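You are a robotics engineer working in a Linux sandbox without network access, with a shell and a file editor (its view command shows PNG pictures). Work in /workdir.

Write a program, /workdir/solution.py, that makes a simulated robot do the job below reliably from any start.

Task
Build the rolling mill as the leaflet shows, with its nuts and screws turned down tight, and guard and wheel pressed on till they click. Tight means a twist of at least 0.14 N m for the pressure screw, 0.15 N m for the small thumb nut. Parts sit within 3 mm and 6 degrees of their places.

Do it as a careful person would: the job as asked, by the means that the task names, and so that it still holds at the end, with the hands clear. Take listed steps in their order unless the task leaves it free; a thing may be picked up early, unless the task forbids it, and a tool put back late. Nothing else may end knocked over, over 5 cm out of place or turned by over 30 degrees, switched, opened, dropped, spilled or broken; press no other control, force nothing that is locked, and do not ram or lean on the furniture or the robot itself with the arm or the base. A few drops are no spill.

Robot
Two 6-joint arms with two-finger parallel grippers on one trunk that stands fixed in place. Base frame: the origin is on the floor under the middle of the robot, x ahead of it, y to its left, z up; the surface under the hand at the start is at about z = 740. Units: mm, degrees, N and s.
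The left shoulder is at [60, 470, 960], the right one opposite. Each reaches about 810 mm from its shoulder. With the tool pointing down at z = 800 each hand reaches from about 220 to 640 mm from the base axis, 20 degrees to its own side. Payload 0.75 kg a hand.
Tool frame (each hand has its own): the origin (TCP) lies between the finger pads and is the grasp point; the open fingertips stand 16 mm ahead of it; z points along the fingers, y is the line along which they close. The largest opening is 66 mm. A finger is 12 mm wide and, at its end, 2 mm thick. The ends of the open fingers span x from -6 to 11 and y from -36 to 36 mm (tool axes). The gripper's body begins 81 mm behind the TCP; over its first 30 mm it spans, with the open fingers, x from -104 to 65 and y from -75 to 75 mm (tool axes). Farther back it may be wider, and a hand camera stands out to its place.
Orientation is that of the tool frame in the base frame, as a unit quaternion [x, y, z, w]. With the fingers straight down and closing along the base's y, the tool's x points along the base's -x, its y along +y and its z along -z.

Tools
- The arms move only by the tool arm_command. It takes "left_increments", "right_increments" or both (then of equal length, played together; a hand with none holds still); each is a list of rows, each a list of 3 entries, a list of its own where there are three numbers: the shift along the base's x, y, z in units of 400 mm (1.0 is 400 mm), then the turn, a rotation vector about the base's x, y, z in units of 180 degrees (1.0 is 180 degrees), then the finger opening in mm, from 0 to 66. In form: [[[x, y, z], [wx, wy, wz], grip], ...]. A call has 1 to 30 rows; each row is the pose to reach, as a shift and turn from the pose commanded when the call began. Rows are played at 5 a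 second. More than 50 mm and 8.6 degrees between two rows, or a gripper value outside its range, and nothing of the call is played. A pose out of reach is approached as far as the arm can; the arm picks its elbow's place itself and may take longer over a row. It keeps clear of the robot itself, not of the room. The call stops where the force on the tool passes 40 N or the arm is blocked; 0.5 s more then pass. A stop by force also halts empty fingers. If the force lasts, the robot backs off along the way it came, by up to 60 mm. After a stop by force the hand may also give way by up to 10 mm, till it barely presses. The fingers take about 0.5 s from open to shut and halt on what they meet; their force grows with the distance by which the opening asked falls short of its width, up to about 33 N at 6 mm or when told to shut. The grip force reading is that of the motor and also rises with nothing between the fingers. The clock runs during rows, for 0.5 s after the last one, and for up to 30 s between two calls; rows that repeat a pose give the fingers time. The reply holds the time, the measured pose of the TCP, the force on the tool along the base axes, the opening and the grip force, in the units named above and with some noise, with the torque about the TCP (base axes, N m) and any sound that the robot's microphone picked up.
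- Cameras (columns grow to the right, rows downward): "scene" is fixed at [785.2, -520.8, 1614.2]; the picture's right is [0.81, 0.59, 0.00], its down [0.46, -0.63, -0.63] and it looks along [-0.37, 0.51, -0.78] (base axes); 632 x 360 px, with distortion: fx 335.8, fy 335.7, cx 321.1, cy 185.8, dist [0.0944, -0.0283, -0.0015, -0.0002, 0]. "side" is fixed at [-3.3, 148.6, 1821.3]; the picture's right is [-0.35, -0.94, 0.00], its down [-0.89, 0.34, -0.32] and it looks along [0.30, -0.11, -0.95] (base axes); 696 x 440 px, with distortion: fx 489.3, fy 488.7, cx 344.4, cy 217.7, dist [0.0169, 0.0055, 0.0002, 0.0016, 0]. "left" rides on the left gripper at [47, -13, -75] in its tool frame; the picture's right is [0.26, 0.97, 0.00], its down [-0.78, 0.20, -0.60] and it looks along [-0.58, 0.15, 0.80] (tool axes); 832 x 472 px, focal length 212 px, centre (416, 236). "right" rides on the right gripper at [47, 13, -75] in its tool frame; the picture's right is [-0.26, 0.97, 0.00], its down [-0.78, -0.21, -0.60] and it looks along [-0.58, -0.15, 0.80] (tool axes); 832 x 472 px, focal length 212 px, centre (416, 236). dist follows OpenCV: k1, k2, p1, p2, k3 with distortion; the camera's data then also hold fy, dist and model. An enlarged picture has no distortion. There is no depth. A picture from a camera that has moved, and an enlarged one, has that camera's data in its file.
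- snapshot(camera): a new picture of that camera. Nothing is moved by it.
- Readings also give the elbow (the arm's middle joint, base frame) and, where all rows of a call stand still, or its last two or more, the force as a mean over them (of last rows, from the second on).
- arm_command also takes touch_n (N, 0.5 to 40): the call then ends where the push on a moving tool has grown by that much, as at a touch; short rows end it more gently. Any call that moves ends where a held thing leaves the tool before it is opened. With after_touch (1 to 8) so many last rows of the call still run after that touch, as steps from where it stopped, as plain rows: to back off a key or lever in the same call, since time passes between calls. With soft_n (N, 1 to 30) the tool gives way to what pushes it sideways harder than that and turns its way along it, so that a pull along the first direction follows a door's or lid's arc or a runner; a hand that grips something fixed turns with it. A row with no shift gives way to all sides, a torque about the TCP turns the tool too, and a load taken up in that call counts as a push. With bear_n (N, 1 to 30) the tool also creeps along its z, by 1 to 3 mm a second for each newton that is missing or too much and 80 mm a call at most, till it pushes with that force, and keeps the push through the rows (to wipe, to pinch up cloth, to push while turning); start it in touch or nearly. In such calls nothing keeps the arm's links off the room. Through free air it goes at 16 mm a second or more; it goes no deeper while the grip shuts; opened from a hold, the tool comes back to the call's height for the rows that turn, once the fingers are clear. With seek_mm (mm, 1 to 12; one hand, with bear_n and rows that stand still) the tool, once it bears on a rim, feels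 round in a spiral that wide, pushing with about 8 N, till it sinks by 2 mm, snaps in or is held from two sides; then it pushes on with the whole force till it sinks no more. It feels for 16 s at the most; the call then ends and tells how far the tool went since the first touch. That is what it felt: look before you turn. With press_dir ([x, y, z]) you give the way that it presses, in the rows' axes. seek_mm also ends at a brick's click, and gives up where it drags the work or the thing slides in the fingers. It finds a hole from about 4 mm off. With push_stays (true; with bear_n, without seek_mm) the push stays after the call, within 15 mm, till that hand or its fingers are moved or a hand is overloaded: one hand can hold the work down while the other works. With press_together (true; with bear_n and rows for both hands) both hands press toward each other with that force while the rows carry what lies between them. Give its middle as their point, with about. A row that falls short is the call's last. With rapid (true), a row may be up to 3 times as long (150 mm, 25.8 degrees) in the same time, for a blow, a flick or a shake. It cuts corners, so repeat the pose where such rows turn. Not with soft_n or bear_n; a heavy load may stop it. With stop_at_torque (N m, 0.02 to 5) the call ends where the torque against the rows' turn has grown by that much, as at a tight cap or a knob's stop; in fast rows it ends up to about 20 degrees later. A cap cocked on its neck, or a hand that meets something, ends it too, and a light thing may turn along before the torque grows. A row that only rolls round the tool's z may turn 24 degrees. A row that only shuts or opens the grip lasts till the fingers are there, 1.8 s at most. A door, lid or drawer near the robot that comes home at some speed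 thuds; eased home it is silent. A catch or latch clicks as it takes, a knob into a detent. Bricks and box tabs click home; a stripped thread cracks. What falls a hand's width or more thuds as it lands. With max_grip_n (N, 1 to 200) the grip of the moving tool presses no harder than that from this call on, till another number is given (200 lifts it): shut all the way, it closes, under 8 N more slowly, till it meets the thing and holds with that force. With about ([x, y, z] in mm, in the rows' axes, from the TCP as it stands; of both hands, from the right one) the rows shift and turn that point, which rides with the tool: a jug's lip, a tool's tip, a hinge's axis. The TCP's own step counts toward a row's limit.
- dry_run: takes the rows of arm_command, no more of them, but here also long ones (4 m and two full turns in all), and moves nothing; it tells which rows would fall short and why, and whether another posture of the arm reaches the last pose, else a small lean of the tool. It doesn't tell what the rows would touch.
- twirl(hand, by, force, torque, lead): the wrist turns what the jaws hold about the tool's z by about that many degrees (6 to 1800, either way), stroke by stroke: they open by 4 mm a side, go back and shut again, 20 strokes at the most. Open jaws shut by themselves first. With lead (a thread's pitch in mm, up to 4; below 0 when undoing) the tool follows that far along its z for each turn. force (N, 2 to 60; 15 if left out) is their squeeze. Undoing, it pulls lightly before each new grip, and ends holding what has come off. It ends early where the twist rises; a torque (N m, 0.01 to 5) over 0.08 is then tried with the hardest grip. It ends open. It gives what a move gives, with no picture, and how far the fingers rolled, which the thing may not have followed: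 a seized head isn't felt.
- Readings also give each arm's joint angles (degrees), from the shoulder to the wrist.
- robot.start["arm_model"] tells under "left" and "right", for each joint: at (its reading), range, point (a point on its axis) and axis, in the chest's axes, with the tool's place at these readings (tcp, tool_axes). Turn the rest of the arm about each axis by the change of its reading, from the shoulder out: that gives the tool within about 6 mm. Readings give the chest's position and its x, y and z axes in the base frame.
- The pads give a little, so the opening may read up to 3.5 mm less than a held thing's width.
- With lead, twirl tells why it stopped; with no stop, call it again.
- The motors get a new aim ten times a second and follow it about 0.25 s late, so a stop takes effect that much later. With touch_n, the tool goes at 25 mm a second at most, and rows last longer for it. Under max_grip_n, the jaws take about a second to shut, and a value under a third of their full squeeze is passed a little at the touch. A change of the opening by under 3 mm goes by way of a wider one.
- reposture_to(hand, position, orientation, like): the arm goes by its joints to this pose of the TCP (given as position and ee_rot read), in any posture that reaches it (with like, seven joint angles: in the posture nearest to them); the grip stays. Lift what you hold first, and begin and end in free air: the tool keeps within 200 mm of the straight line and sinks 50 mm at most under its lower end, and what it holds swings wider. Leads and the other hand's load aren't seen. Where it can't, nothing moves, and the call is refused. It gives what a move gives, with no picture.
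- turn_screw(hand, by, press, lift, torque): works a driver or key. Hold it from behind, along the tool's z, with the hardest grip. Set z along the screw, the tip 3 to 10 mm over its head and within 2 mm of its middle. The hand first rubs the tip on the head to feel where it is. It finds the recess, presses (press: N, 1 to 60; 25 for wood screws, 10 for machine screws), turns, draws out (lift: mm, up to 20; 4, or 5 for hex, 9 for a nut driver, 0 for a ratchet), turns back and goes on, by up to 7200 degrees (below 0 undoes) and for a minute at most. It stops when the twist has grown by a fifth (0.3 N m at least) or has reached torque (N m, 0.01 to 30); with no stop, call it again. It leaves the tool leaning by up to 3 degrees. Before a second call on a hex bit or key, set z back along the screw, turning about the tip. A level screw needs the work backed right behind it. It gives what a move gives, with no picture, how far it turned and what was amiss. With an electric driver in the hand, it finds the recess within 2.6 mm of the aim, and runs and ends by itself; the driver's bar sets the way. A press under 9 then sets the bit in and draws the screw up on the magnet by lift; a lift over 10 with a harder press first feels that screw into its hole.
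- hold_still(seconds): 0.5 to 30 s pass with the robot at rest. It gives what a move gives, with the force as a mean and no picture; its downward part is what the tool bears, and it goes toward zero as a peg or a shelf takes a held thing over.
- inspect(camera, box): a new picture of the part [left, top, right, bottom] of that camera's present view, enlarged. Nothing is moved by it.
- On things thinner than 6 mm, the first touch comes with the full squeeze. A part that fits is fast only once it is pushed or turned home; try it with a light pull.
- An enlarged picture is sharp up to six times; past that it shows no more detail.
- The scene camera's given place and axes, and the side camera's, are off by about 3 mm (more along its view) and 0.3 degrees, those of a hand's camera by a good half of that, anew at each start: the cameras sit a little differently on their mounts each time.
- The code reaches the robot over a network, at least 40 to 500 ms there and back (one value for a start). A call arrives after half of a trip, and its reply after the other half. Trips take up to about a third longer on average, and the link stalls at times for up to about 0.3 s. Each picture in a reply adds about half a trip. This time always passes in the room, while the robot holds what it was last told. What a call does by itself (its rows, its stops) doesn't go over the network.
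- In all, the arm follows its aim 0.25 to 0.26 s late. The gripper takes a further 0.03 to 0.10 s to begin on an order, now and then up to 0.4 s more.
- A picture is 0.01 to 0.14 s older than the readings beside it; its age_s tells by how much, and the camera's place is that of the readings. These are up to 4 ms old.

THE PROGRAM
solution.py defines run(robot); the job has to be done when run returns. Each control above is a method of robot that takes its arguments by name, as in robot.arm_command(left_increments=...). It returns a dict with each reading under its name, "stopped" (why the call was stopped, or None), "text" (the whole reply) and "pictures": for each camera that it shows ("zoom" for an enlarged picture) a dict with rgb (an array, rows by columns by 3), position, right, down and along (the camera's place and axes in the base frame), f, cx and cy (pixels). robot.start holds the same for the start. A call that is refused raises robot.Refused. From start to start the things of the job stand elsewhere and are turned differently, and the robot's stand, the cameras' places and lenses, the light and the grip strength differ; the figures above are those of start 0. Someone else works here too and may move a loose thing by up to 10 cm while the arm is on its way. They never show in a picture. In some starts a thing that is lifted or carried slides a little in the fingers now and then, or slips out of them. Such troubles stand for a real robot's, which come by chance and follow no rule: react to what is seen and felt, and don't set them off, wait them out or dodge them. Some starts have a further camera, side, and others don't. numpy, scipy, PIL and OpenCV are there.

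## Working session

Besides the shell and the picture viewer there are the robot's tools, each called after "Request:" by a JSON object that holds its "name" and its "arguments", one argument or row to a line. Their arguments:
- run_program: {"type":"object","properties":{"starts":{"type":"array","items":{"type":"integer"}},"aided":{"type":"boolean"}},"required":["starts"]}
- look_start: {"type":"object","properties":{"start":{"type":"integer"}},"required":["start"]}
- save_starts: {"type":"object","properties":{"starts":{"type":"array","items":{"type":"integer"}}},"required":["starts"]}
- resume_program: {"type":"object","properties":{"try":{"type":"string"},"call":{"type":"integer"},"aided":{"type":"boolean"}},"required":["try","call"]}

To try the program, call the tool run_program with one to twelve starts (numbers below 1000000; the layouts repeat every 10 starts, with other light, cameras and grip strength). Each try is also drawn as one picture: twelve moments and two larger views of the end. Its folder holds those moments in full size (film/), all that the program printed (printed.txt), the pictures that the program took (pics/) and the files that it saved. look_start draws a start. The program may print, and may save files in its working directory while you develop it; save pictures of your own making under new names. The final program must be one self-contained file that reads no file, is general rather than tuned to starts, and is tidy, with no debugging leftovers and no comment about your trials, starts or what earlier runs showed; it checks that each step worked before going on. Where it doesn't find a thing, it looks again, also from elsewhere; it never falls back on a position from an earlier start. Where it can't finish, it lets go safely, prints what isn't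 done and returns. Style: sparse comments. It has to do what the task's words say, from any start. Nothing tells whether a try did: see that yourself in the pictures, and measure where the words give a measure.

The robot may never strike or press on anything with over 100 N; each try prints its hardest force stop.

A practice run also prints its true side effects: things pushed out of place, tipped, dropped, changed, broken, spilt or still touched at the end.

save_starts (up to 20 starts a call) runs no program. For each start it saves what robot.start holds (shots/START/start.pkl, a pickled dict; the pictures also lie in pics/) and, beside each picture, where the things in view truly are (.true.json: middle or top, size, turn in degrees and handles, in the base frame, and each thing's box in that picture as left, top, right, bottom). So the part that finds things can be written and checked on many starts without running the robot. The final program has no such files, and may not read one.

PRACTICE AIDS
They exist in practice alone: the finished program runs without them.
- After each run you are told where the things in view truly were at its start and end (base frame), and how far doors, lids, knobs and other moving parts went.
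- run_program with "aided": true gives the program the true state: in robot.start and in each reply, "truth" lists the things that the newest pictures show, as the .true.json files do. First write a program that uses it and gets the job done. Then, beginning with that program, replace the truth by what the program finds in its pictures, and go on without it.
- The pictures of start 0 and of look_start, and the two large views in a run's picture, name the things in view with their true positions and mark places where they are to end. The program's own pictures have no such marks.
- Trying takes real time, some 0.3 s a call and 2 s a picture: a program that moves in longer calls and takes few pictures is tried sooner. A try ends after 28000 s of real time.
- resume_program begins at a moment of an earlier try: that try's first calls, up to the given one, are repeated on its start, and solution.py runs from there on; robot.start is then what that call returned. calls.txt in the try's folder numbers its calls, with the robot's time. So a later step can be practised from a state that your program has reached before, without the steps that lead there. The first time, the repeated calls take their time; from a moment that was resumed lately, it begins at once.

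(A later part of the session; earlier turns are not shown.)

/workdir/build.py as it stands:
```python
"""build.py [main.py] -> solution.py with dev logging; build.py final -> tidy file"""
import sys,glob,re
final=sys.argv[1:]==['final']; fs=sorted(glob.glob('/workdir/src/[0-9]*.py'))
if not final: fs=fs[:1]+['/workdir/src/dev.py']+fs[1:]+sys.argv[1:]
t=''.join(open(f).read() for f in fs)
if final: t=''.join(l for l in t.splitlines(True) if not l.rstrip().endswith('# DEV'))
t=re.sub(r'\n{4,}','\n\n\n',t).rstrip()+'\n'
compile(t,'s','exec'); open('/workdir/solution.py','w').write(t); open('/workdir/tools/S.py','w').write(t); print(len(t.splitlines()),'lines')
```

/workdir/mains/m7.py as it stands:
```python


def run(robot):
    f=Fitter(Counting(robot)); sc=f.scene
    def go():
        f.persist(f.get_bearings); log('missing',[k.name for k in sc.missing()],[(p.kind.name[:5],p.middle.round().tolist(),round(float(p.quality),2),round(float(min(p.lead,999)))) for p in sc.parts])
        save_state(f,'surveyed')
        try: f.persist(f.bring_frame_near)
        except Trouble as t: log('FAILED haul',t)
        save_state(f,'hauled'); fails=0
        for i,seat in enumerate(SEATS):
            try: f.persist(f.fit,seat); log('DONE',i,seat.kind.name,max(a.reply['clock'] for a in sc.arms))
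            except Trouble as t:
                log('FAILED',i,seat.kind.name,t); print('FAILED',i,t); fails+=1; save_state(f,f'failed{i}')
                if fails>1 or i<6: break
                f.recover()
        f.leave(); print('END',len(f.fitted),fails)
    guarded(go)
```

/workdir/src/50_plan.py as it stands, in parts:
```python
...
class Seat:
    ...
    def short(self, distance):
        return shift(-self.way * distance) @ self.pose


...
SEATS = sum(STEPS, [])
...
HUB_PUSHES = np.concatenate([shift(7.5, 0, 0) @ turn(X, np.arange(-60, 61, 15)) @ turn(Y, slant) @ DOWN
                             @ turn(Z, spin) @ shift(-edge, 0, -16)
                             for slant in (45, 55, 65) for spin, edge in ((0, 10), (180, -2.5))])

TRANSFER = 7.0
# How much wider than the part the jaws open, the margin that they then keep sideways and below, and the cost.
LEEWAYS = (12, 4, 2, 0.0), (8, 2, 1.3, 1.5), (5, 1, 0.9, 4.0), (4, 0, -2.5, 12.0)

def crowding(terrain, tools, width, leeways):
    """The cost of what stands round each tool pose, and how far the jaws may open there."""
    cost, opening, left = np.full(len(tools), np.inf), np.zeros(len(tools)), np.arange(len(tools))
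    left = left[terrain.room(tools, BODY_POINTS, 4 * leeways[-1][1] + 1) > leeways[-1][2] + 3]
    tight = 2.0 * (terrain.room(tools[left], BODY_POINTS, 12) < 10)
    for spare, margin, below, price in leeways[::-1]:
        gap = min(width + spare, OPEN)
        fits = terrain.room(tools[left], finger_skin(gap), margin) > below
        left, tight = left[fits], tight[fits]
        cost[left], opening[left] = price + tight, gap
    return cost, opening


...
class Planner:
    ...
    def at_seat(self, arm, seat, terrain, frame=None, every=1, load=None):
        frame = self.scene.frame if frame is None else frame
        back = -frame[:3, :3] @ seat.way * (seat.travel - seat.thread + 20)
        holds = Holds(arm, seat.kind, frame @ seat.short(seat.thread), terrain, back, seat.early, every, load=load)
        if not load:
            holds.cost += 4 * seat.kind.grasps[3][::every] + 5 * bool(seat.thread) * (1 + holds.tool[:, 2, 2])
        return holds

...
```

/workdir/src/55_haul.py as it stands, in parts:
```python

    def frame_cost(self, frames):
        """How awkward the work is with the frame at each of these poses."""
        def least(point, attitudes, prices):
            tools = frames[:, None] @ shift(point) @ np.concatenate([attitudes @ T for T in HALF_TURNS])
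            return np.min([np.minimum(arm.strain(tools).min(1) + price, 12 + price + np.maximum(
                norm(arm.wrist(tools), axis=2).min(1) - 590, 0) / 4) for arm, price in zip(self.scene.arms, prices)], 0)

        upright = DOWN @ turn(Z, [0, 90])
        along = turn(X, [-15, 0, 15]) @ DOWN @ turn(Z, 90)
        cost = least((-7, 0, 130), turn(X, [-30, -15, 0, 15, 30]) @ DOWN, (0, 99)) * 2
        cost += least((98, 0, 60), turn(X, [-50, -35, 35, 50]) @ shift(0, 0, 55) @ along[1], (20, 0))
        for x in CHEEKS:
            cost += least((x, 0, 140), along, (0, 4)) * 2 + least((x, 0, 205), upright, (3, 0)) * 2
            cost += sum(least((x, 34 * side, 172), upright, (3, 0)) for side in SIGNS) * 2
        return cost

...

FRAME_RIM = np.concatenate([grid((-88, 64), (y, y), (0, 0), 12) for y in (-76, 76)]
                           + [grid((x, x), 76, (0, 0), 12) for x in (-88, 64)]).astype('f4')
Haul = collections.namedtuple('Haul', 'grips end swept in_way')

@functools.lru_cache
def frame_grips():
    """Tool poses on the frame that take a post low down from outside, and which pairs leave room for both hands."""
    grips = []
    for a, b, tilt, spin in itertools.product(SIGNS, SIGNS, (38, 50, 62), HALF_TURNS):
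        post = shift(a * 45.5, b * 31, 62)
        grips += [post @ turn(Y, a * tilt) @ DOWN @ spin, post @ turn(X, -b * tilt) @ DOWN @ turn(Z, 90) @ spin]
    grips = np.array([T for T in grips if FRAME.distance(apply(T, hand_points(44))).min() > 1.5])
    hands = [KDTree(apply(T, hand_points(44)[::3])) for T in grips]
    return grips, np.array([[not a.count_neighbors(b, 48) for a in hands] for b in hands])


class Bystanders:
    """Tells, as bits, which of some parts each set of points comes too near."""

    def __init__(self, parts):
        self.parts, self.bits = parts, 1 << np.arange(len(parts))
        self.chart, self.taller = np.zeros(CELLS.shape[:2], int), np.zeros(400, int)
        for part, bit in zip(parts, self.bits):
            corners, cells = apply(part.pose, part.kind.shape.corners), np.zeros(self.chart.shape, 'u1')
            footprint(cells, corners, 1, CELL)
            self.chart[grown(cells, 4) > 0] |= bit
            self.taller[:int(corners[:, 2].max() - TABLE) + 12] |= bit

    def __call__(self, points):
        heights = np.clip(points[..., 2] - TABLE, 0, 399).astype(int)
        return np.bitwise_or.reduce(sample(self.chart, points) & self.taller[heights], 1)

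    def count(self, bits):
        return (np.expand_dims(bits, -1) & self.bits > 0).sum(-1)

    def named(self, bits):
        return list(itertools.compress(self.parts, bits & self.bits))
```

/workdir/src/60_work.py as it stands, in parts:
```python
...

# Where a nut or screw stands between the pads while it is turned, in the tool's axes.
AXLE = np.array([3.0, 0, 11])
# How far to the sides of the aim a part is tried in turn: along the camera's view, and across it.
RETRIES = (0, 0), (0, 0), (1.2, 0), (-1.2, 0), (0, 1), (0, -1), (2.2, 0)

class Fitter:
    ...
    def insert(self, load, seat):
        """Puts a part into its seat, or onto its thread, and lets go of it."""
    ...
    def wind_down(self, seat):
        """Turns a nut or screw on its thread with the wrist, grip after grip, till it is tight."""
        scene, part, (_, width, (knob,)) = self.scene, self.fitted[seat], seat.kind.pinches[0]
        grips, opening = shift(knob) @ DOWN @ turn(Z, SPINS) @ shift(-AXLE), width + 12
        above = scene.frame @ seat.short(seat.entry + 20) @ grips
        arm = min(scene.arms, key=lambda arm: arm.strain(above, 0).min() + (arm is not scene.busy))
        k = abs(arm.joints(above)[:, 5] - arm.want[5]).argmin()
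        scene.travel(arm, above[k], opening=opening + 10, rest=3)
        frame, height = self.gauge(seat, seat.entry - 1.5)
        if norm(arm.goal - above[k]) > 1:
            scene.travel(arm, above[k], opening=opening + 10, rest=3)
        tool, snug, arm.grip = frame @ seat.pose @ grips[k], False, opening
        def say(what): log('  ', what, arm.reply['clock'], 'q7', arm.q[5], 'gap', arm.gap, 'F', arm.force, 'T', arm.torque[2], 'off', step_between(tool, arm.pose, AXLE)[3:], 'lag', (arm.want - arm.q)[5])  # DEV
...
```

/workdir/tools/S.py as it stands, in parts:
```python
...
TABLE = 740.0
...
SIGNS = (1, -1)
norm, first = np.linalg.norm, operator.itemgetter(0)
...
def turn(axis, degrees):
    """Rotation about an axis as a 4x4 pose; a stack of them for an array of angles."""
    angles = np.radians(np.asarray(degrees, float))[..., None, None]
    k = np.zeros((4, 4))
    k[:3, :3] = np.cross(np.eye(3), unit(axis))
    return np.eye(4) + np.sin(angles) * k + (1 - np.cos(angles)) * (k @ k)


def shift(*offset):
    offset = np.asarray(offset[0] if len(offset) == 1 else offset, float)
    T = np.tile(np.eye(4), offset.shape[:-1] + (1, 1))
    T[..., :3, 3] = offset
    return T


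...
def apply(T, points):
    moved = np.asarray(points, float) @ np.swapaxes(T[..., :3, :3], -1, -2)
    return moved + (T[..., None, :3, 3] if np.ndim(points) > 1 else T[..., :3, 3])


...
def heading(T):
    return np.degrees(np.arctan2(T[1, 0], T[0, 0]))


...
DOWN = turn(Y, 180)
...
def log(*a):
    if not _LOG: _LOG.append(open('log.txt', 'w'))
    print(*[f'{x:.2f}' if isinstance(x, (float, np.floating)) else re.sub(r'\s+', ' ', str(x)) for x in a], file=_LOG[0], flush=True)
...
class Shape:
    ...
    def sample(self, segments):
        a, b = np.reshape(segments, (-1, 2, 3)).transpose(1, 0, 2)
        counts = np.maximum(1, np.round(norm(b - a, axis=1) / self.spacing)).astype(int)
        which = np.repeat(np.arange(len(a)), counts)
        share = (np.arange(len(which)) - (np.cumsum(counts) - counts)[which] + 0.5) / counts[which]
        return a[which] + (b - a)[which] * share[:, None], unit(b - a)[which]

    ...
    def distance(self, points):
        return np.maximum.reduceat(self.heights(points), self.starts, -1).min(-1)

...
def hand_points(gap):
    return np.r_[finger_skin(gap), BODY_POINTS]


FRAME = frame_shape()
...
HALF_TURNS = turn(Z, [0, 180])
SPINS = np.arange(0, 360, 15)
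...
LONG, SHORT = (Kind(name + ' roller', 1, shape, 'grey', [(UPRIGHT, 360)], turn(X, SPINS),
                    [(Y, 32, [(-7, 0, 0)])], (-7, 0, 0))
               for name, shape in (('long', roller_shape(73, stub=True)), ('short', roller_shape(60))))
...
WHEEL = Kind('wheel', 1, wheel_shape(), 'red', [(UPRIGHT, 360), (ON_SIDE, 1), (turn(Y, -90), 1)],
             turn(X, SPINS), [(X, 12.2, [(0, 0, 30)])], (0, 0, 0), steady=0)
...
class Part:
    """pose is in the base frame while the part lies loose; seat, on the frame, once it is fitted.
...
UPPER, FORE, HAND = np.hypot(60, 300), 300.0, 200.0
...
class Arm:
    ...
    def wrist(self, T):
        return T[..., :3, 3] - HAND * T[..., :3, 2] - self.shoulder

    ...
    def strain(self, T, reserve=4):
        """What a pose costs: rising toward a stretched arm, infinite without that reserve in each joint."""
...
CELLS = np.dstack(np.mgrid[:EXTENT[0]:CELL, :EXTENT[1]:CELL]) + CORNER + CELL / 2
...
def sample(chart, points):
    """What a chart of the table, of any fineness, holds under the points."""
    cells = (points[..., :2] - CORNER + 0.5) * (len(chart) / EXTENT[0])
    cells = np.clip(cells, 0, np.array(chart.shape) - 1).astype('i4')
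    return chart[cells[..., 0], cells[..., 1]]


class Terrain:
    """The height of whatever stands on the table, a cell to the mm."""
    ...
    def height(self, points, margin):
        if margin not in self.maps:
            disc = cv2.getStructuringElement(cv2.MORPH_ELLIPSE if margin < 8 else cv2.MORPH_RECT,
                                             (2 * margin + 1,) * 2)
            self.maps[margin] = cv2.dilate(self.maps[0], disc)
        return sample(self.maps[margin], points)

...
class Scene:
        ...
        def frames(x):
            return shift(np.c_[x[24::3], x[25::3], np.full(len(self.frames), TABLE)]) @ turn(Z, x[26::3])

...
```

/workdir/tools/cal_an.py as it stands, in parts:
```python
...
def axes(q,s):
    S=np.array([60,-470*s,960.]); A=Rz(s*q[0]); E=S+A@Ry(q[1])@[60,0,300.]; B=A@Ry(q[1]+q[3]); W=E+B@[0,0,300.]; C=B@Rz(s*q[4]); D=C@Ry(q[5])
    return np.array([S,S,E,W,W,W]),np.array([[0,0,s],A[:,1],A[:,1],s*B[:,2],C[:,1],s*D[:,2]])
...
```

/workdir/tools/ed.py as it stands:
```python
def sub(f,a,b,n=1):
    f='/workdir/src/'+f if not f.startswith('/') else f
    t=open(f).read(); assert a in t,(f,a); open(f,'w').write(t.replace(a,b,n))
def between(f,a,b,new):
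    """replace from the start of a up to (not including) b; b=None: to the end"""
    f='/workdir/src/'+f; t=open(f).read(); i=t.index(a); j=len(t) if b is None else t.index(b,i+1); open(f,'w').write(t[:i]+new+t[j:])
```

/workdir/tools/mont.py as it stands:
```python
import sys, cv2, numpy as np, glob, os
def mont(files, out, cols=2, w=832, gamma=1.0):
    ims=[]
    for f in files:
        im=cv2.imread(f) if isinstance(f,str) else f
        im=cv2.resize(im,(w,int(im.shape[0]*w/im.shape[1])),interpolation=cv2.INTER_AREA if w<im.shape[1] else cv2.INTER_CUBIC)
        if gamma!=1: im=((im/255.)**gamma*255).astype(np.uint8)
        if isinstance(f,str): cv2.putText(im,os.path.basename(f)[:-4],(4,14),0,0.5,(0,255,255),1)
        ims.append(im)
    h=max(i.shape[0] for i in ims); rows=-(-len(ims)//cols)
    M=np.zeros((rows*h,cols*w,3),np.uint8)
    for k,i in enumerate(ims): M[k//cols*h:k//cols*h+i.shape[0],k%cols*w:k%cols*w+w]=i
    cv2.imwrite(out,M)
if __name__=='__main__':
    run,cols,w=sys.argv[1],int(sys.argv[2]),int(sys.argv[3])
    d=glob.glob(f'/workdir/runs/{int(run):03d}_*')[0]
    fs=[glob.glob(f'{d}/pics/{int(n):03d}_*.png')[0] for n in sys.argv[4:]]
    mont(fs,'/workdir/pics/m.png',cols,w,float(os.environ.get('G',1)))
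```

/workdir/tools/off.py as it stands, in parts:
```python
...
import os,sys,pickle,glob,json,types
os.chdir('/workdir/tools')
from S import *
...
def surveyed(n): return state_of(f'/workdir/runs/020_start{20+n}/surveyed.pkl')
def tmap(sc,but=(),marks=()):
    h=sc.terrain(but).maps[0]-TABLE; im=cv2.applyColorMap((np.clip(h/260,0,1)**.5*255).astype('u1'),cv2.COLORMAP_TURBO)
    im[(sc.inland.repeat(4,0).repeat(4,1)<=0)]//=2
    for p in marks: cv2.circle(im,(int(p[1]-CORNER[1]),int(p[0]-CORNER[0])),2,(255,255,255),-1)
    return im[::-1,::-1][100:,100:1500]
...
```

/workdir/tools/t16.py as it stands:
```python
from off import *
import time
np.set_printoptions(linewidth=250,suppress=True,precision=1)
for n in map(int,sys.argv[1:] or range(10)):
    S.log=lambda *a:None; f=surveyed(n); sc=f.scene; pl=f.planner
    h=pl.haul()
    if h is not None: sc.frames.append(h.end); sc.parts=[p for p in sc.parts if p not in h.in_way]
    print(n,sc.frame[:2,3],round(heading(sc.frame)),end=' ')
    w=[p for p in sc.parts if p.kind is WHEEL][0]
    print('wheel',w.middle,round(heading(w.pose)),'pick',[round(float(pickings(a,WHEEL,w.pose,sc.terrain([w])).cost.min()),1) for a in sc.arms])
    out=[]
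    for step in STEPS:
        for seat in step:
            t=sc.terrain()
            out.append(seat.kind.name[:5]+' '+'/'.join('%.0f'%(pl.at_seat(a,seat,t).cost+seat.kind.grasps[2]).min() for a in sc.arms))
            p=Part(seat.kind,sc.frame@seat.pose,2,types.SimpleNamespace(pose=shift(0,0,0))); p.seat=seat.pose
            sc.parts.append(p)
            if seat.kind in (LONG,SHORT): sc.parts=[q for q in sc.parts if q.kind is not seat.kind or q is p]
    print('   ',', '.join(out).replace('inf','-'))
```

```bash
cd /workdir; diff old/src_036/55_haul.py src/55_haul.py; diff old/src_036/12_models.py src/12_models.py; cd tools; sed -i 's/h=pl.haul()/h=pl.haul(5)/' t16.py; python3 t16.py
```

```text
18,19c18,19
<     def haul(self):
<         """The move of the frame that makes the work easiest, or None if it stands well enough."""
---
>     def haul(self, gain):
>         """The move of the frame that makes the work easiest, or None if none gains that much."""
33c33
<         best = self.frame_cost(scene.frame[None])[0] - 5, None
---
>         best = self.frame_cost(scene.frame[None])[0] - gain, None
80,81c80,81
<     s.rod(Z, (5, 15), 10.9)
<     s.rod(Z, (0, 5), 7)
---
>     s.rod(Z, (4.8, 15), 11.22)
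>     s.rod(Z, (0, 4.8), 7.2)
83c83
<         s.ring((0, 0, z), Z, 3.4, count=16)
---
>         s.ring((0, 0, z), Z, 3.5, count=16)
129a130,132
> # The middle of the pads, and the places round a hand's camera, in the tool's axes.
> PAD = np.array([4.0, 0, 0])
> EYES = np.array([(x, y, -75) for x in (37, 57) for y in (13, -13)])
131c134
< FINGER = ((16, -6, 10, 0, 2.5), (0, -7, 12, 0, 8), (-40, -23, 21, 2, 27),
---
> FINGER = ((16, -3, 10.5, 0, 2.5), (0, -7, 12, 0, 8), (-40, -23, 21, 2, 27),
0 [352.  26.] 100 wheel [ 575.9 -302.3  794.2] -90 pick [inf, 0.0]
    half  3/2, half  2/2, long  3/3, doubl 1/1, doubl 1/1, short 1/1, half  3/3, half  3/3, feed  2/2, feed  6/-, guard -/1, yoke 1/1, yoke 1/1, nut 1/1, nut 1/2, nut 1/1, nut 1/1, press 1/2, press 1/1, wheel 3/7
1 [352.  13.] -105 wheel [ 567.3 -312.2  794.1] 90 pick [inf, 0.0]
    half  2/2, half  2/-, long  3/3, doubl 1/1, doubl 1/4, short 1/1, half  3/3, half  3/6, feed  7/8, feed  2/2, guard 1/-, yoke 1/1, yoke 1/5, nut 1/1, nut 1/1, nut 1/2, nut 1/1, press 1/1, press 1/2, wheel 6/3
2 [525.9  81.8] -94 wheel [ 566.5 -309.8  794.1] 90 pick [inf, 0.0]
    half  2/-, half  2/-, long  3/-, doubl 1/6, doubl 1/-, short 1/9, half  3/5, half  3/-, feed  -/-, feed  1/-, guard 1/-, yoke 1/4, yoke 1/-, nut 2/3, nut 1/2, nut 1/-, nut 1/5, press 2/3, press 1/7, wheel 7/6
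3 [456.  39.] 120 wheel [ 616.2 -357.7  795.2] -90 pick [inf, 0.0]
    half  2/2, half  -/3, long  3/3, doubl 1/1, doubl -/1, short 1/1, half  3/3, half  -/3, feed  2/2, feed  -/-, guard -/10, yoke 1/1, yoke -/1, nut 1/2, nut 1/3, nut 2/1, nut 2/2, press 1/2, press 2/2, wheel 3/3
4 [391. -91.] -73 wheel [ 569.6 -402.   795.2] -90 pick [inf, 0.0]
    half  -/3, half  -/2, long  -/3, doubl -/1, doubl 6/1, short 7/1, half  -/2, half  6/3, feed  -/6, feed  -/2, guard 2/3, yoke -/1, yoke 5/1, nut 3/1, nut 3/1, nut 2/1, nut 1/1, press 3/1, press 2/1, wheel -/4
5 [339.  26.] 98 wheel [ 517.4 -356.9  793.8] -90 pick [inf, 0.0]
    half  2/2, half  2/2, long  3/3, doubl 1/1, doubl 1/1, short 1/1, half  3/3, half  3/3, feed  2/2, feed  6/9, guard 14/1, yoke 1/1, yoke 1/1, nut 1/1, nut 1/2, nut 1/1, nut 1/1, press 1/2, press 1/1, wheel 3/9
6 [339. -65.] 90 wheel [ 568.  -402.5  794.1] -90 pick [inf, 0.0]
    half  2/2, half  -/2, long  5/3, doubl 1/1, doubl 5/1, short 1/1, half  3/3, half  6/3, feed  2/2, feed  -/5, guard -/2, yoke 1/1, yoke 5/1, nut 1/1, nut 1/1, nut 2/1, nut 2/1, press 1/1, press 2/1, wheel 6/6
7 [417. 130.] -93 wheel [ 521.3 -254.6  794.5] -90 pick [inf, 0.0]
    half  2/-, half  2/-, long  3/-, doubl 1/-, doubl 1/-, short 1/6, half  3/6, half  3/-, feed  6/-, feed  2/-, guard 1/-, yoke 1/5, yoke 1/-, nut 1/2, nut 1/2, nut 1/8, nut 1/4, press 1/2, press 1/6, wheel 3/3
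8 [494.3  51. ] -118 wheel [ 570.  -303.3  794.5] 90 pick [inf, 0.0]
    half  3/-, half  4/-, long  3/-, doubl 1/-, doubl 1/-, short 1/6, half  2/13, half  3/-, feed  -/-, feed  2/-, guard 3/-, yoke 0/-, yoke 1/-, nut 2/2, nut 1/2, nut 2/5, nut 1/4, press 2/2, press 1/4, wheel 4/4
9 [417. 117.] 123 wheel [ 616.9 -256.6  794.4] -89 pick [inf, 0.0]
    half  2/1, half  2/2, long  3/4, doubl 1/1, doubl 1/1, short 1/1, half  3/3, half  3/3, feed  2/1, feed  2/-, guard 4/14, yoke 1/2, yoke 1/2, nut 1/2, nut 1/5, nut 1/2, nut 1/3, press 1/3, press 1/2, wheel 3/4
```

```bash
cd /workdir; cat > /tmp/e.py <<'EOF'
import sys; sys.path.insert(0,'/workdir/tools')
from ed import *
between('55_haul.py', '    def frame_cost(self, frames):', 'FRAME_RIM =', '''    def frame_cost(self, frames, reserve):
        """How awkward the work is with the frame at each of these poses."""
        def least(tools, back, prices):
            tools, raised = frames[:, None] @ tools, frames[:, None] @ shift(back) @ tools
            return np.min([np.minimum((arm.strain(tools, reserve) + arm.strain(raised, reserve)) / 2,
                                      np.maximum(norm(arm.wrist(tools), axis=2) / 8 - 30, 40)) + price
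                           for arm, price in zip(self.scene.arms, prices)], (0, 2))

        cost = least(SEATS[-1].pose @ HUB_PUSHES[::3], 30 * X, (0, 0))
        for seat in SEATS:
            tools, poor = seat_tools(seat)
            places = [part.middle for part in self.scene.parts if part.kind is seat.kind] or [np.zeros(3)]
            afar = [np.mean(norm(places - arm.shoulder, axis=1) > 700) for arm in self.scene.arms]
            handover = 60 if seat.kind in (LONG, SHORT, WHEEL) else TRANSFER / 2
            cost += least(tools, -seat.way * (seat.travel + 20), [poor + handover * share for share in afar])
            if seat.thread:
                cost += least(seat.pose @ wind_grips(seat.kind)[::12], (seat.entry + 20) * Z, (0, 0))
        return cost

    def haul(self, gain):
        """The move of the frame that makes the work easiest, or None if none gains that much."""
        scene, (grips, apart) = self.scene, frame_grips()
        loose = [part for part in scene.parts if part.seat is None and part.kind not in (LONG, SHORT, WHEEL)]
        fixed, touched = scene.terrain(loose + [FRAME]), Bystanders(loose)
        start = np.r_[scene.frame[:2, 3], heading(scene.frame)]
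        moves = np.mgrid[330:531:16, -112:131:16, -45:46:15].reshape(3, -1).T - start * (1, 1, 0)
        x, y, yaw = (start + moves * np.linspace(0, 1, 7)[:, None, None]).T
        paths = shift(np.dstack([x, y, np.full(x.shape, TABLE)])) @ turn(Z, yaw)
        rims = apply(paths[:, 1:].astype('f4'), FRAME_RIM).reshape(len(paths), -1, 3)
        clear = ((fixed.height(rims, 9) < TABLE + 1).all(1)
                 & (sample(scene.inland, apply(paths[:, -1], FRAME_RIM * 0.85)) > 0).all(1))
        paths, rims, grazed = paths[clear], rims[clear], touched(rims[clear])
        effort = self.frame_cost(paths[:, -1], 8) + norm(moves[clear] / (60, 60, 12), axis=1)
        bound, hand = effort + TRANSFER * touched.count(grazed), hand_points(44)[::3].astype('f4')
        best = self.frame_cost(scene.frame[None], 4)[0] - gain, None
        for k in np.argsort(bound)[:400]:
            if bound[k] > best[0]:
                break
            tools = paths[k] @ grips[:, None]
            hands = apply(tools.astype('f4'), hand).reshape(len(grips), -1, 3)
            walled = np.where((fixed.height(hands, 7) + 6 < hands[..., 2]).all(1), 0, np.inf)
            left, right = (2 * arm.strain(tools).max(1) + walled for arm in scene.arms)
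            near = touched(hands)
            near = near[:, None] | near | grazed[k]
            total = apart + left[:, None] + right + TRANSFER * touched.count(near) + effort[k]
            pair = np.unravel_index(total.argmin(), total.shape)
            if total[pair] < best[0]:
                best = total[pair], Haul(grips[list(pair)], paths[k, -1], np.concatenate([rims[k], *hands[list(pair)]]),
                                         touched.named(near[pair]))
                log('   ', total[pair], apart[pair], left[pair[0]], right[pair[1]])  # DEV
        log('haul', best[0], 'stay', self.frame_cost(scene.frame[None], 4), best[1] and (self.frame_cost(best[1].end[None], 4), best[1].end[:2, 3], round(heading(best[1].end)), [p.kind.name for p in best[1].in_way], best[1].grips[:, :3, 2:].round(1).transpose(0, 2, 1).tolist()))  # DEV
        return best[1]


@functools.lru_cache
def seat_tools(seat):
    """A few unlike tool poses on the frame that put a part into its seat, and how poor each is."""
    kind, frame = seat.kind, shift(450, 0, TABLE)
    before = [(other.kind.shape, frame @ other.pose) for other in SEATS[:SEATS.index(seat)]]
    terrain = Terrain(np.full(CELLS.shape[:2], TABLE, 'f4'), [(FRAME, frame)] + before)
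    grasps, widths, poor, blind = kind.grasps
    tools = seat.short(seat.thread + seat.early) @ kind.twins[:, None] @ grasps
    cost = np.where(tools[..., 2, 2] < -0.1, poor + 4 * blind + np.maximum(tools[..., 2, 2] + 0.6, 0) * 6, np.inf)
    for width in np.unique(widths):
        able = (cost < np.inf) & (widths == width)
        cost[able] += crowding(terrain, frame @ tools[able], width, LEEWAYS[:3])[0]
    tools, cost, chosen = tools[cost < np.inf], cost[cost < np.inf], []
    while len(chosen) < 16 and cost.min() < np.inf:
        chosen.append((tools[cost.argmin()], cost.min()))
        unlike = norm(apply(tools - chosen[-1][0], (60, 0, -HAND)), axis=1)
        cost = np.where(unlike > 30, cost + np.maximum(150 - unlike, 0) / 1000, np.inf)
    return [np.array(column) for column in zip(*chosen)]


''')
between('55_haul.py', '''@functools.lru_cache
def frame_grips''', 'class Bystanders', '''@functools.lru_cache
def frame_grips():
    """Tool poses on the frame that take a post low down from outside, and the cost of crowding each pair of them."""
    grips = []
    for a, b, (tilt, z), spin in itertools.product(SIGNS, SIGNS, ((38, 62), (50, 62), (62, 62), (52, 78), (64, 78)), HALF_TURNS):
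        post = shift(a * 45.5, b * 31, z)
        grips += [post @ turn(Y, a * tilt) @ DOWN @ spin, post @ turn(X, -b * tilt) @ DOWN @ turn(Z, 90) @ spin]
    grips = np.array([T for T in grips if FRAME.distance(apply(T, hand_points(44))).min() > 1.5])
    hands = apply(grips, hand_points(44)[::2])
    gaps = np.array([KDTree(hand).query(hands, distance_upper_bound=60)[0].min(1) for hand in hands])
    high = (grips[:, 2, 3] - 62) / 4
    return grips, np.where(gaps > 24, np.maximum(48 - gaps, 0) / 2, np.inf) + high + high[:, None]


''')
sub('50_plan.py', '''TRANSFER = 7.0
''', '''# Where a nut or screw stands between the pads while it is turned, in the tool's axes.
AXLE = np.array([3.0, 0, 11])
TRANSFER = 7.0
''')
sub('50_plan.py', '''def crowding(''', '''def wind_grips(kind):
    """Tool poses in the axes of a nut or screw for turning it."""
    return shift(kind.pinches[0][2][0]) @ DOWN @ turn(Z, SPINS) @ shift(-AXLE)


def crowding(''')
sub('60_work.py', '''# Where a nut or screw stands between the pads while it is turned, in the tool's axes.
AXLE = np.array([3.0, 0, 11])
''', '')
sub('60_work.py', '''        scene, part, (_, width, (knob,)) = self.scene, self.fitted[seat], seat.kind.pinches[0]
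        grips, opening = shift(knob) @ DOWN @ turn(Z, SPINS) @ shift(-AXLE), width + 12
''', '''        scene, part, width = self.scene, self.fitted[seat], seat.kind.pinches[0][1]
        grips, opening = wind_grips(seat.kind), width + 12
''')
EOF
python3 /tmp/e.py; python3 build.py mains/m7.py; cd tools; cat > t16.py <<'EOF'
from off import *
import time
np.set_printoptions(linewidth=250,suppress=True,precision=1)
for s in SEATS:
    t0=time.time(); T,c=seat_tools(s)
    if not sys.argv[1:]: print(s.kind.name,len(T),c.min().round(1),c.max().round(1),'%.1f'%(time.time()-t0),end='; ')
print(len(frame_grips()[0]))
for n in map(int,sys.argv[1:] or range(10)):
    S.log=lambda *a:None; f=surveyed(n); sc=f.scene; pl=f.planner
    print(n,sc.frame[:2,3],round(heading(sc.frame)),pl.frame_cost(sc.frame[None],4),end=' ')
    for i in range(4):
        t0=time.time(); h=pl.haul(8+9*i)
        if h is None: break
        sc.frames.append(h.end); sc.parts=[p for p in sc.parts if p not in h.in_way]
        print('->',sc.frame[:2,3],round(heading(sc.frame)),pl.frame_cost(sc.frame[None],4),'moves',len(h.in_way),'z',h.grips[:,2,3],'%.0fs'%(time.time()-t0),end=' ')
    out=[]
    for seat in SEATS:
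            t=sc.terrain()
            out.append(seat.kind.name[:2]+' '+'/'.join('%.0f'%(pl.at_seat(a,seat,t).cost+seat.kind.grasps[2]).min() for a in sc.arms))
            p=Part(seat.kind,sc.frame@seat.pose,2,types.SimpleNamespace(pose=shift(0,0,0))); p.seat=seat.pose
            sc.parts.append(p)
            if seat.kind in (LONG,SHORT): sc.parts=[q for q in sc.parts if q.kind is not seat.kind or q is p]
    print('\n   ',', '.join(out).replace('inf','-'))
EOF
time python3 t16.py
```

```text
2492 lines
half bearing 16 0.7 1.5 0.7; half bearing 16 0.7 1.5 0.1; long roller 14 1.9 6.1 0.2; double bearing 16 0.4 1.5 1.1; double bearing 16 0.5 1.5 0.2; short roller 16 0.8 1.4 0.3; half bearing 16 0.8 2.7 0.1; half bearing 16 0.8 2.2 0.1; feed table 16 1.0 5.4 0.8; feed table 16 1.0 5.4 0.1; guard 16 0.7 6.8 1.4; yoke 16 0.5 1.8 0.5; yoke 16 0.5 1.8 0.1; nut 16 1.0 1.2 0.5; nut 16 1.0 1.2 0.3; nut 16 1.0 1.2 0.3; nut 16 1.0 1.2 0.3; pressure screw 16 1.0 1.2 0.4; pressure screw 16 1.0 1.2 0.3; wheel 16 2.5 6.3 0.4; 64
0 [455.9  89.5] 145 [234.5] -> [394.  96.] -170 [42.6] moves 1 z [62. 62.] 1s 
    ha 3/2, ha 2/2, lo 3/5, do 1/1, do 1/2, sh 1/2, ha 3/3, ha 3/4, fe 6/1, fe 2/-, gu 3/-, yo 1/1, yo 1/3, nu 1/1, nu 1/2, nu 1/2, nu 1/3, pr 1/2, pr 1/3, wh 7/3
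1 [493.7  44.3] -90 [350.3] -> [346.  64.] -90 [48.3] moves 2 z [62. 78.] 1s 
    ha 2/2, ha 2/-, lo 3/5, do 1/1, do 1/-, sh 1/1, ha 3/3, ha 3/7, fe 5/-, fe 2/2, gu 1/-, yo 1/1, yo 1/5, nu 1/1, nu 1/1, nu 1/2, nu 1/2, pr 1/1, pr 1/2, wh 3/4
2 [525.9  81.8] -94 [360.2] -> [346.  64.] -79 [38.9] moves 3 z [78. 78.] 1s 
    ha 2/2, ha 2/3, lo 3/6, do 1/1, do 1/1, sh 1/1, ha 3/3, ha 3/3, fe 5/-, fe 2/2, gu 2/-, yo 1/1, yo 1/2, nu 1/1, nu 1/1, nu 1/2, nu 1/2, pr 1/1, pr 1/2, wh 4/4
3 [592.9 -10.5] 90 [603.2] -> [394.   0.] 90 [129.6] moves 3 z [78. 78.] 0s 
    ha 2/1, ha 1/2, lo 3/3, do 1/1, do 1/1, sh 1/1, ha 3/3, ha 3/3, fe 1/1, fe -/-, gu -/1, yo 1/1, yo 2/1, nu 1/1, nu 1/2, nu 1/1, nu 2/1, pr 1/2, pr 2/1, wh 4/-
4 [536.2 -51. ] -88 [503.8] -> [362. -80.] -118 [29.] moves 4 z [78. 62.] 1s 
    ha 2/2, ha 2/2, lo 3/3, do 1/1, do 1/1, sh 1/1, ha 3/3, ha 3/3, fe -/2, fe 1/2, gu 1/3, yo 1/1, yo 1/1, nu 2/1, nu 2/1, nu 2/1, nu 1/1, pr 2/1, pr 2/1, wh 7/3
5 [426.5  52.2] 98 [266.1] -> [330.  16.] 98 [40.1] moves 1 z [62. 62.] 1s 
    ha 2/2, ha 2/2, lo 3/3, do 1/1, do 1/1, sh 1/1, ha 3/3, ha 3/3, fe 2/2, fe 6/7, gu 14/1, yo 1/1, yo 1/1, nu 1/1, nu 1/1, nu 1/1, nu 1/1, pr 1/1, pr 1/1, wh 3/7
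6 [396.2 -59.1] 90 [175.5] -> [346. -80.] 90 [41.7] moves 0 z [62. 62.] 0s 
    ha 2/2, ha -/2, lo 7/3, do 1/1, do -/1, sh 2/1, ha 3/3, ha -/3, fe 2/2, fe -/5, gu -/2, yo 1/1, yo -/1, nu 1/1, nu 1/1, nu 2/1, nu 2/1, pr 1/1, pr 2/1, wh 5/5
7 [448.7  99.6] -93 [182.6] -> [410. 112.] -78 [44.4] moves 1 z [62. 78.] 1s 
    ha 2/2, ha 3/-, lo 3/-, do 1/1, do 1/-, sh 1/4, ha 3/3, ha 3/-, fe 6/-, fe 2/2, gu 1/-, yo 1/1, yo 1/-, nu 1/2, nu 1/2, nu 1/5, nu 1/3, pr 1/2, pr 1/3, wh 3/3
8 [494.3  51. ] -118 [357.7] -> [346.  80.] -88 [40.7] moves 3 z [78. 78.] 0s 
    ha 2/2, ha 2/-, lo 3/5, do 1/1, do 1/-, sh 1/2, ha 3/3, ha 3/-, fe 5/-, fe 2/2, gu 2/-, yo 1/1, yo 1/6, nu 1/1, nu 1/1, nu 1/2, nu 1/2, pr 1/1, pr 1/2, wh 4/4
9 [547.8 110.3] 138 [464.7] -> [426. 128.] 123 [89.5] moves 2 z [62. 62.] 1s -> [426. 128.] 138 [46.7] moves 0 z [62. 62.] 0s 
    ha 2/2, ha 2/3, lo 3/3, do 1/1, do 1/1, sh 1/2, ha 3/3, ha 3/3, fe 2/2, fe 2/-, gu 4/-, yo 1/1, yo 1/2, nu 1/2, nu 1/5, nu 1/2, nu 1/4, pr 1/3, pr 1/3, wh 3/4
real	0m47.956s
user	0m47.802s
sys	0m0.626s
```

```bash
cd /workdir/tools; cat > t24.py <<'EOF'
from off import *
import time
np.set_printoptions(linewidth=250,suppress=True,precision=0)
ims=[]
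for n in (3,6):
    f=surveyed(n); sc=f.scene; pl=f.planner
    h=pl.haul(8); sc.frames.append(h.end); sc.parts=[p for p in sc.parts if p not in h.in_way]
    ims.append(tmap(sc)[150:620,300:1100]); scene=sc
    loose = [part for part in sc.parts if part.seat is None and part.kind not in (LONG, SHORT, WHEEL)]
    fixed=sc.terrain(loose+[FRAME])
    for yaw in (30,45,60,75,90,105,120,135,150):
        g=np.mgrid[330:460:16,-112:131:16].reshape(2,-1).T; F=shift(np.c_[g,np.full(len(g),TABLE)])@turn(Z,yaw)
        ok=(fixed.height(apply(F,FRAME_RIM),9)<TABLE+1).all(1)&(sample(scene.inland, apply(F, FRAME_RIM * 0.85)) > 0).all(1)
        c=np.where(ok,pl.frame_cost(F,8),np.inf); o=np.argsort(c)[:4]
        print(n,yaw,ok.sum(),[(g[k].tolist(),round(c[k])) for k in o if c[k]<np.inf])
cv2.imwrite('/workdir/pics/m.png',np.hstack(ims))
EOF
python3 t24.py
```

```text
3 30 12 [([426, 32], 271), ([426, 16], 272), ([426, -16], 273), ([426, 0], 274)]
3 45 12 [([426, -16], 317), ([426, 0], 319), ([426, 16], 321), ([426, 32], 326)]
3 60 12 [([426, -16], 241), ([426, 0], 282), ([442, -16], 289), ([426, 16], 326)]
3 75 21 [([410, -16], 223), ([410, 0], 226), ([426, -16], 231), ([410, 32], 234)]
3 90 35 [([394, 0], 130), ([394, -16], 170), ([394, 16], 175), ([394, -32], 176)]
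3 105 21 [([410, 16], 184), ([410, 0], 185), ([410, -32], 186), ([426, 16], 190)]
3 120 16 [([410, 0], 185), ([410, 16], 185), ([410, 32], 186), ([426, 16], 192)]
3 135 16 [([410, 16], 189), ([410, 0], 230), ([410, 32], 231), ([426, 32], 241)]
3 150 16 [([410, 0], 267), ([426, 32], 272), ([426, -16], 273), ([426, 0], 276)]
6 30 27 [([378, -48], 205), ([378, -32], 207), ([378, 0], 208), ([378, -16], 210)]
6 45 25 [([378, -64], 162), ([378, -32], 175), ([378, 0], 176), ([378, -16], 177)]
6 60 30 [([378, -64], 161), ([378, -48], 167), ([378, -32], 174), ([378, -16], 176)]
6 75 42 [([362, -64], 75), ([362, -32], 122), ([362, 0], 125), ([362, 16], 130)]
6 90 61 [([346, -80], 42), ([346, -64], 42), ([346, -48], 43), ([362, -64], 45)]
6 105 38 [([362, 0], 86), ([362, -16], 87), ([362, -32], 88), ([362, -48], 90)]
6 120 35 [([362, -16], 89), ([362, 0], 91), ([362, -32], 91), ([378, -32], 94)]
6 135 28 [([362, -32], 87), ([362, -48], 89), ([362, -16], 127), ([362, 0], 129)]
6 150 34 [([362, -48], 122), ([362, -64], 123), ([378, -64], 125), ([362, -32], 160)]
```

View /workdir/pics/m.png

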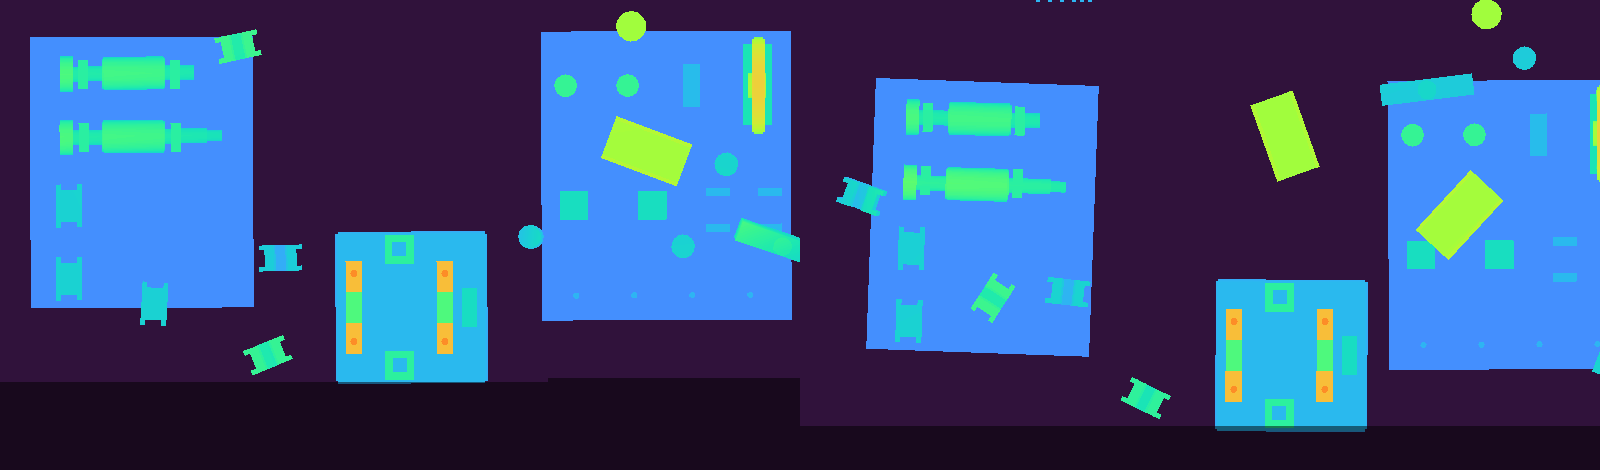

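```bash
cd /workdir; cat > /tmp/e.py <<'EOF'
import sys; sys.path.insert(0,'/workdir/tools')
from ed import *
sub('55_haul.py', '''        clear = ((fixed.height(rims, 9) < TABLE + 1).all(1)
                 & (sample(scene.inland, apply(paths[:, -1], FRAME_RIM * 0.85)) > 0).all(1))
''', '''        clear = (fixed.height(rims, 9) < TABLE + 1).all(1) & (sample(scene.inland, paths[:, -1, :3, 3]) > 44)
''')
sub('55_haul.py', '''        cost = least(SEATS[-1].pose @ HUB_PUSHES[::3], 30 * X, (0, 0))
''', '''        overhang = np.maximum(76 - sample(self.scene.inland, frames[:, :3, 3]), 0)
        cost = (overhang / 10) ** 2 + least(SEATS[-1].pose @ HUB_PUSHES[::3], 30 * X, (0, 0))
''')
sub('55_haul.py', 'np.mgrid[330:531:16, -112:131:16, -45:46:15]', 'np.mgrid[330:531:11, -110:133:11, -45:46:9]')
EOF
python3 /tmp/e.py; python3 build.py mains/m7.py; cd tools; sed -i "s/'moves',len/'inl',sample(sc.inland,sc.frame[:3,3]).round(),'moves',len/" t16.py; time python3 t16.py 0 1 2 3 4 5 6 7 8 9
```

```text
2492 lines
64
0 [455.9  89.5] 145 [234.5] -> [374.  88.] 118 [35.3] inl 96.0 moves 2 z [62. 62.] 1s 
    ha 2/1, ha 2/2, lo 3/3, do 1/1, do 1/1, sh 1/1, ha 3/3, ha 3/3, fe 2/1, fe 2/-, gu 3/1, yo 1/1, yo 1/1, nu 1/2, nu 1/3, nu 1/1, nu 1/2, pr 1/2, pr 1/2, wh 3/5
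1 [493.7  44.3] -90 [350.3] -> [341.   0.] -108 [44.7] inl 76.0 moves 2 z [62. 62.] 2s 
    ha 2/2, ha 2/3, lo 3/3, do 1/1, do 1/3, sh 1/1, ha 3/3, ha 3/5, fe 7/6, fe 2/2, gu 1/-, yo 1/1, yo 1/4, nu 1/1, nu 1/1, nu 1/1, nu 1/1, pr 1/1, pr 1/1, wh 6/3
2 [525.9  81.8] -94 [360.2] -> [341.  11.] -76 [44.9] inl 76.0 moves 2 z [78. 78.] 3s 
    ha 2/2, ha 2/2, lo 3/3, do 1/1, do 1/1, sh 1/1, ha 3/3, ha 3/3, fe 6/8, fe 2/2, gu 2/11, yo 1/1, yo 1/1, nu 1/1, nu 1/1, nu 1/1, nu 1/1, pr 1/1, pr 1/1, wh -/5
3 [592.9 -10.5] 90 [603.2] -> [385.   0.] 99 [90.5] inl 68.0 moves 3 z [78. 78.] 1s 
    ha 2/2, ha 2/2, lo 3/3, do 1/1, do 2/1, sh 1/1, ha 3/3, ha 3/3, fe 1/2, fe 9/15, gu -/1, yo 1/1, yo 3/1, nu 1/1, nu 1/2, nu 1/1, nu 2/1, pr 1/2, pr 2/1, wh 4/3
4 [536.2 -51. ] -88 [503.8] -> [352. -88.] -115 [27.8] inl 80.0 moves 4 z [78. 62.] 2s 
    ha 2/3, ha 2/2, lo 3/3, do 1/1, do 1/1, sh 1/1, ha 3/3, ha 3/3, fe -/2, fe 2/2, gu 1/3, yo 1/1, yo 1/1, nu 2/1, nu 2/1, nu 2/1, nu 1/1, pr 2/1, pr 2/1, wh -/3
5 [426.5  52.2] 98 [266.1] -> [341.  22.] 107 [40.2] inl 120.0 moves 1 z [62. 62.] 1s 
    ha 2/2, ha 2/2, lo 3/4, do 1/1, do 1/1, sh 1/1, ha 3/3, ha 3/3, fe 2/2, fe 6/9, gu -/1, yo 1/1, yo 2/1, nu 1/1, nu 1/2, nu 1/1, nu 1/1, pr 1/1, pr 1/1, wh 3/6
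6 [396.2 -59.1] 90 [175.5] -> [341. -66.] 81 [35.1] inl 68.0 moves 0 z [62. 62.] 1s 
    ha 2/2, ha 3/2, lo 9/3, do 1/1, do 2/1, sh 1/1, ha 3/3, ha 4/3, fe 2/2, fe -/5, gu -/2, yo 1/1, yo 2/1, nu 1/1, nu 1/1, nu 2/1, nu 2/1, pr 1/1, pr 2/1, wh 4/4
7 [448.7  99.6] -93 [182.6] -> [407. 121.] -84 [44.9] inl 176.0 moves 1 z [62. 78.] 2s 
    ha 2/3, ha 2/-, lo 3/-, do 1/1, do 1/-, sh 1/4, ha 3/3, ha 3/-, fe 5/-, fe 2/3, gu 1/-, yo 1/1, yo 1/-, nu 1/2, nu 1/2, nu 1/6, nu 1/3, pr 1/2, pr 1/4, wh 3/3
8 [494.3  51. ] -118 [357.7] -> [352.  77.] -91 [41.1] inl 80.0 moves 3 z [78. 78.] 2s 
    ha 1/1, ha 2/-, lo 3/4, do 1/1, do 1/-, sh 1/1, ha 3/3, ha 3/-, fe 5/-, fe 2/2, gu 2/-, yo 1/1, yo 1/-, nu 1/1, nu 1/1, nu 1/2, nu 1/2, pr 1/1, pr 1/2, wh 4/4
9 [547.8 110.3] 138 [464.7] -> [396. 110.] 120 [77.4] inl 72.0 moves 2 z [62. 62.] 2s -> [407. 110.] 129 [40.9] inl 80.0 moves 0 z [62. 62.] 1s 
    ha 2/2, ha 2/3, lo 3/3, do 1/1, do 1/1, sh 1/1, ha 3/3, ha 3/3, fe 2/1, fe 2/-, gu 3/13, yo 1/1, yo 1/1, nu 1/2, nu 1/4, nu 1/2, nu 1/3, pr 1/3, pr 1/2, wh 3/4
real	1m9.013s
user	1m7.628s
sys	0m1.450s
```

```bash
cd /workdir/tools; cat > t24.py <<'EOF'
from off import *
import time
np.set_printoptions(linewidth=250,suppress=True,precision=0)
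for i in (2,8,10,19):
    T,c=seat_tools(SEATS[i]); print(SEATS[i].kind.name,[(apply(t,(0,0,-200)).round().astype(int).tolist(),round(float(x),1)) for t,x in zip(T,c)])
f=surveyed(3); sc=f.scene; pl=f.planner
h=pl.haul(8); sc.frames.append(h.end); sc.parts=[p for p in sc.parts if p not in h.in_way]
for yaw in (81,90,99,108,117):
    g=np.mgrid[363:400:11,-44:45:11].reshape(2,-1).T; F=shift(np.c_[g,np.full(len(g),TABLE)])@turn(Z,yaw)
    print(yaw); print(pl.frame_cost(F,8).reshape(4,-1))
for F in (sc.frame,shift(363,-11,TABLE)@turn(Z,99)):
  for i in (2,8,9,10,19):
    T,c=seat_tools(SEATS[i]); s=SEATS[i]
    print(i,[np.min((a.strain(F@T,8)+a.strain(F@shift(-s.way*(s.travel+20))@T,8))/2+c).round(1) for a in sc.arms],end='; ')
  print()
EOF
python3 t24.py
```

```text
long roller [([-3, -185, 167], 1.9), ([-3, 185, 167], 1.9), ([-3, 0, 272], 2.8), ([26, 0, 269], 2.9), ([34, -147, 207], 3.0), ([34, 147, 207], 3.0), ([34, 0, 268], 3.1), ([26, -183, 166], 3.8), ([26, 183, 166], 3.8), ([-11, 0, 272], 4.5), ([32, -172, 159], 5.3), ([32, 172, 159], 5.3), ([-11, -185, 167], 6.1), ([-11, 185, 167], 6.1)]
feed table [([0, 189, 238], 1.0), ([0, 218, 216], 1.2), ([0, 179, 262], 1.9), ([0, 243, 188], 2.1), ([0, 250, 215], 2.7), ([0, 224, 240], 2.8), ([0, 162, 281], 3.3), ([0, 253, 158], 3.6), ([0, 275, 187], 3.8), ([0, 282, 150], 4.1), ([0, 264, 123], 4.4), ([0, 132, 267], 5.1), ([0, 164, 253], 5.2), ([0, 298, 117], 5.4), ([0, 99, 285], 5.4), ([0, 195, 233], 5.4)]
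guard [([-232, 0, 207], 0.7), ([-237, 0, 200], 0.7), ([-214, 0, 230], 1.0), ([-208, 0, 236], 1.1), ([-252, 0, 175], 1.4), ([-256, 0, 169], 1.6), ([-75, 0, 310], 2.1), ([-111, 0, 310], 2.4), ([-103, 0, 312], 2.6), ([-143, 0, 303], 2.8), ([-179, 0, 287], 3.0), ([-276, 0, 145], 3.0), ([-37, 0, 321], 3.0), ([-67, 0, 322], 3.2), ([-208, 0, 276], 3.5), ([-151, 0, 300], 6.8)]
wheel [([83, -206, 189], 2.5), ([83, 206, 189], 2.5), ([83, 212, 185], 2.7), ([83, -212, 185], 2.7), ([83, -183, 228], 2.9), ([83, 183, 228], 2.9), ([83, -192, 216], 3.3), ([83, 192, 216], 3.3), ([83, 223, 158], 3.4), ([83, -223, 158], 3.4), ([83, 224, 168], 3.6), ([83, -224, 168], 3.6), ([83, 237, 126], 4.3), ([83, -237, 126], 4.3), ([83, 177, 242], 6.3), ([83, -177, 242], 6.3)]
81
[[174. 174. 173. 134. 136. 138. 144. 147. 190.]
 [211. 210. 171. 170. 131. 135. 140. 145. 226.]
 [211. 211. 210. 171. 131. 135. 140. 223. 226.]
 [214. 214. 213. 174. 175. 139. 183. 226. 229.]]
90
[[182. 136.  93. 131. 132. 135. 138. 181. 224.]
 [179. 134.  93. 127. 128. 131. 135. 178. 222.]
 [179. 174. 169. 127. 127. 130. 175. 217. 222.]
 [182. 177. 212. 170. 131. 173. 217. 220. 225.]]
99
[[144. 102. 100.  96.  95.  95. 174. 176. 177.]
 [180.  99.  96.  92.  91. 132. 171. 212. 215.]
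 [179. 178.  96.  94.  91. 169. 210. 212. 214.]
 [182. 180. 140.  98. 134. 172. 212. 215. 217.]]
108
[[105. 102. 102. 102. 102. 139.  96. 136. 136.]
 [181.  99.  98.  98. 138. 138. 174. 133. 132.]
 [218. 100.  97.  97. 137. 138. 174. 173. 132.]
 [221. 184. 102. 141. 140. 180. 178. 176. 214.]]
117
[[147. 106. 104. 104. 144. 105. 146. 145. 138.]
 [144. 103. 101. 140. 140. 101. 143. 143. 136.]
 [222. 180. 138. 137. 137. 178. 139. 139. 134.]
 [227. 224. 221. 140. 180. 180. 182. 141. 140.]]
2 [np.float64(3.1), np.float64(2.7)]; 8 [np.float64(1.5), np.float64(1.5)]; 9 [np.float64(inf), np.float64(inf)]; 10 [np.float64(inf), np.float64(1.4)]; 19 [np.float64(3.9), np.float64(3.5)]; 
2 [np.float64(3.0), np.float64(2.7)]; 8 [np.float64(1.5), np.float64(1.6)]; 9 [np.float64(inf), np.float64(inf)]; 10 [np.float64(inf), np.float64(1.4)]; 19 [np.float64(4.2), np.float64(3.9)]; 
```

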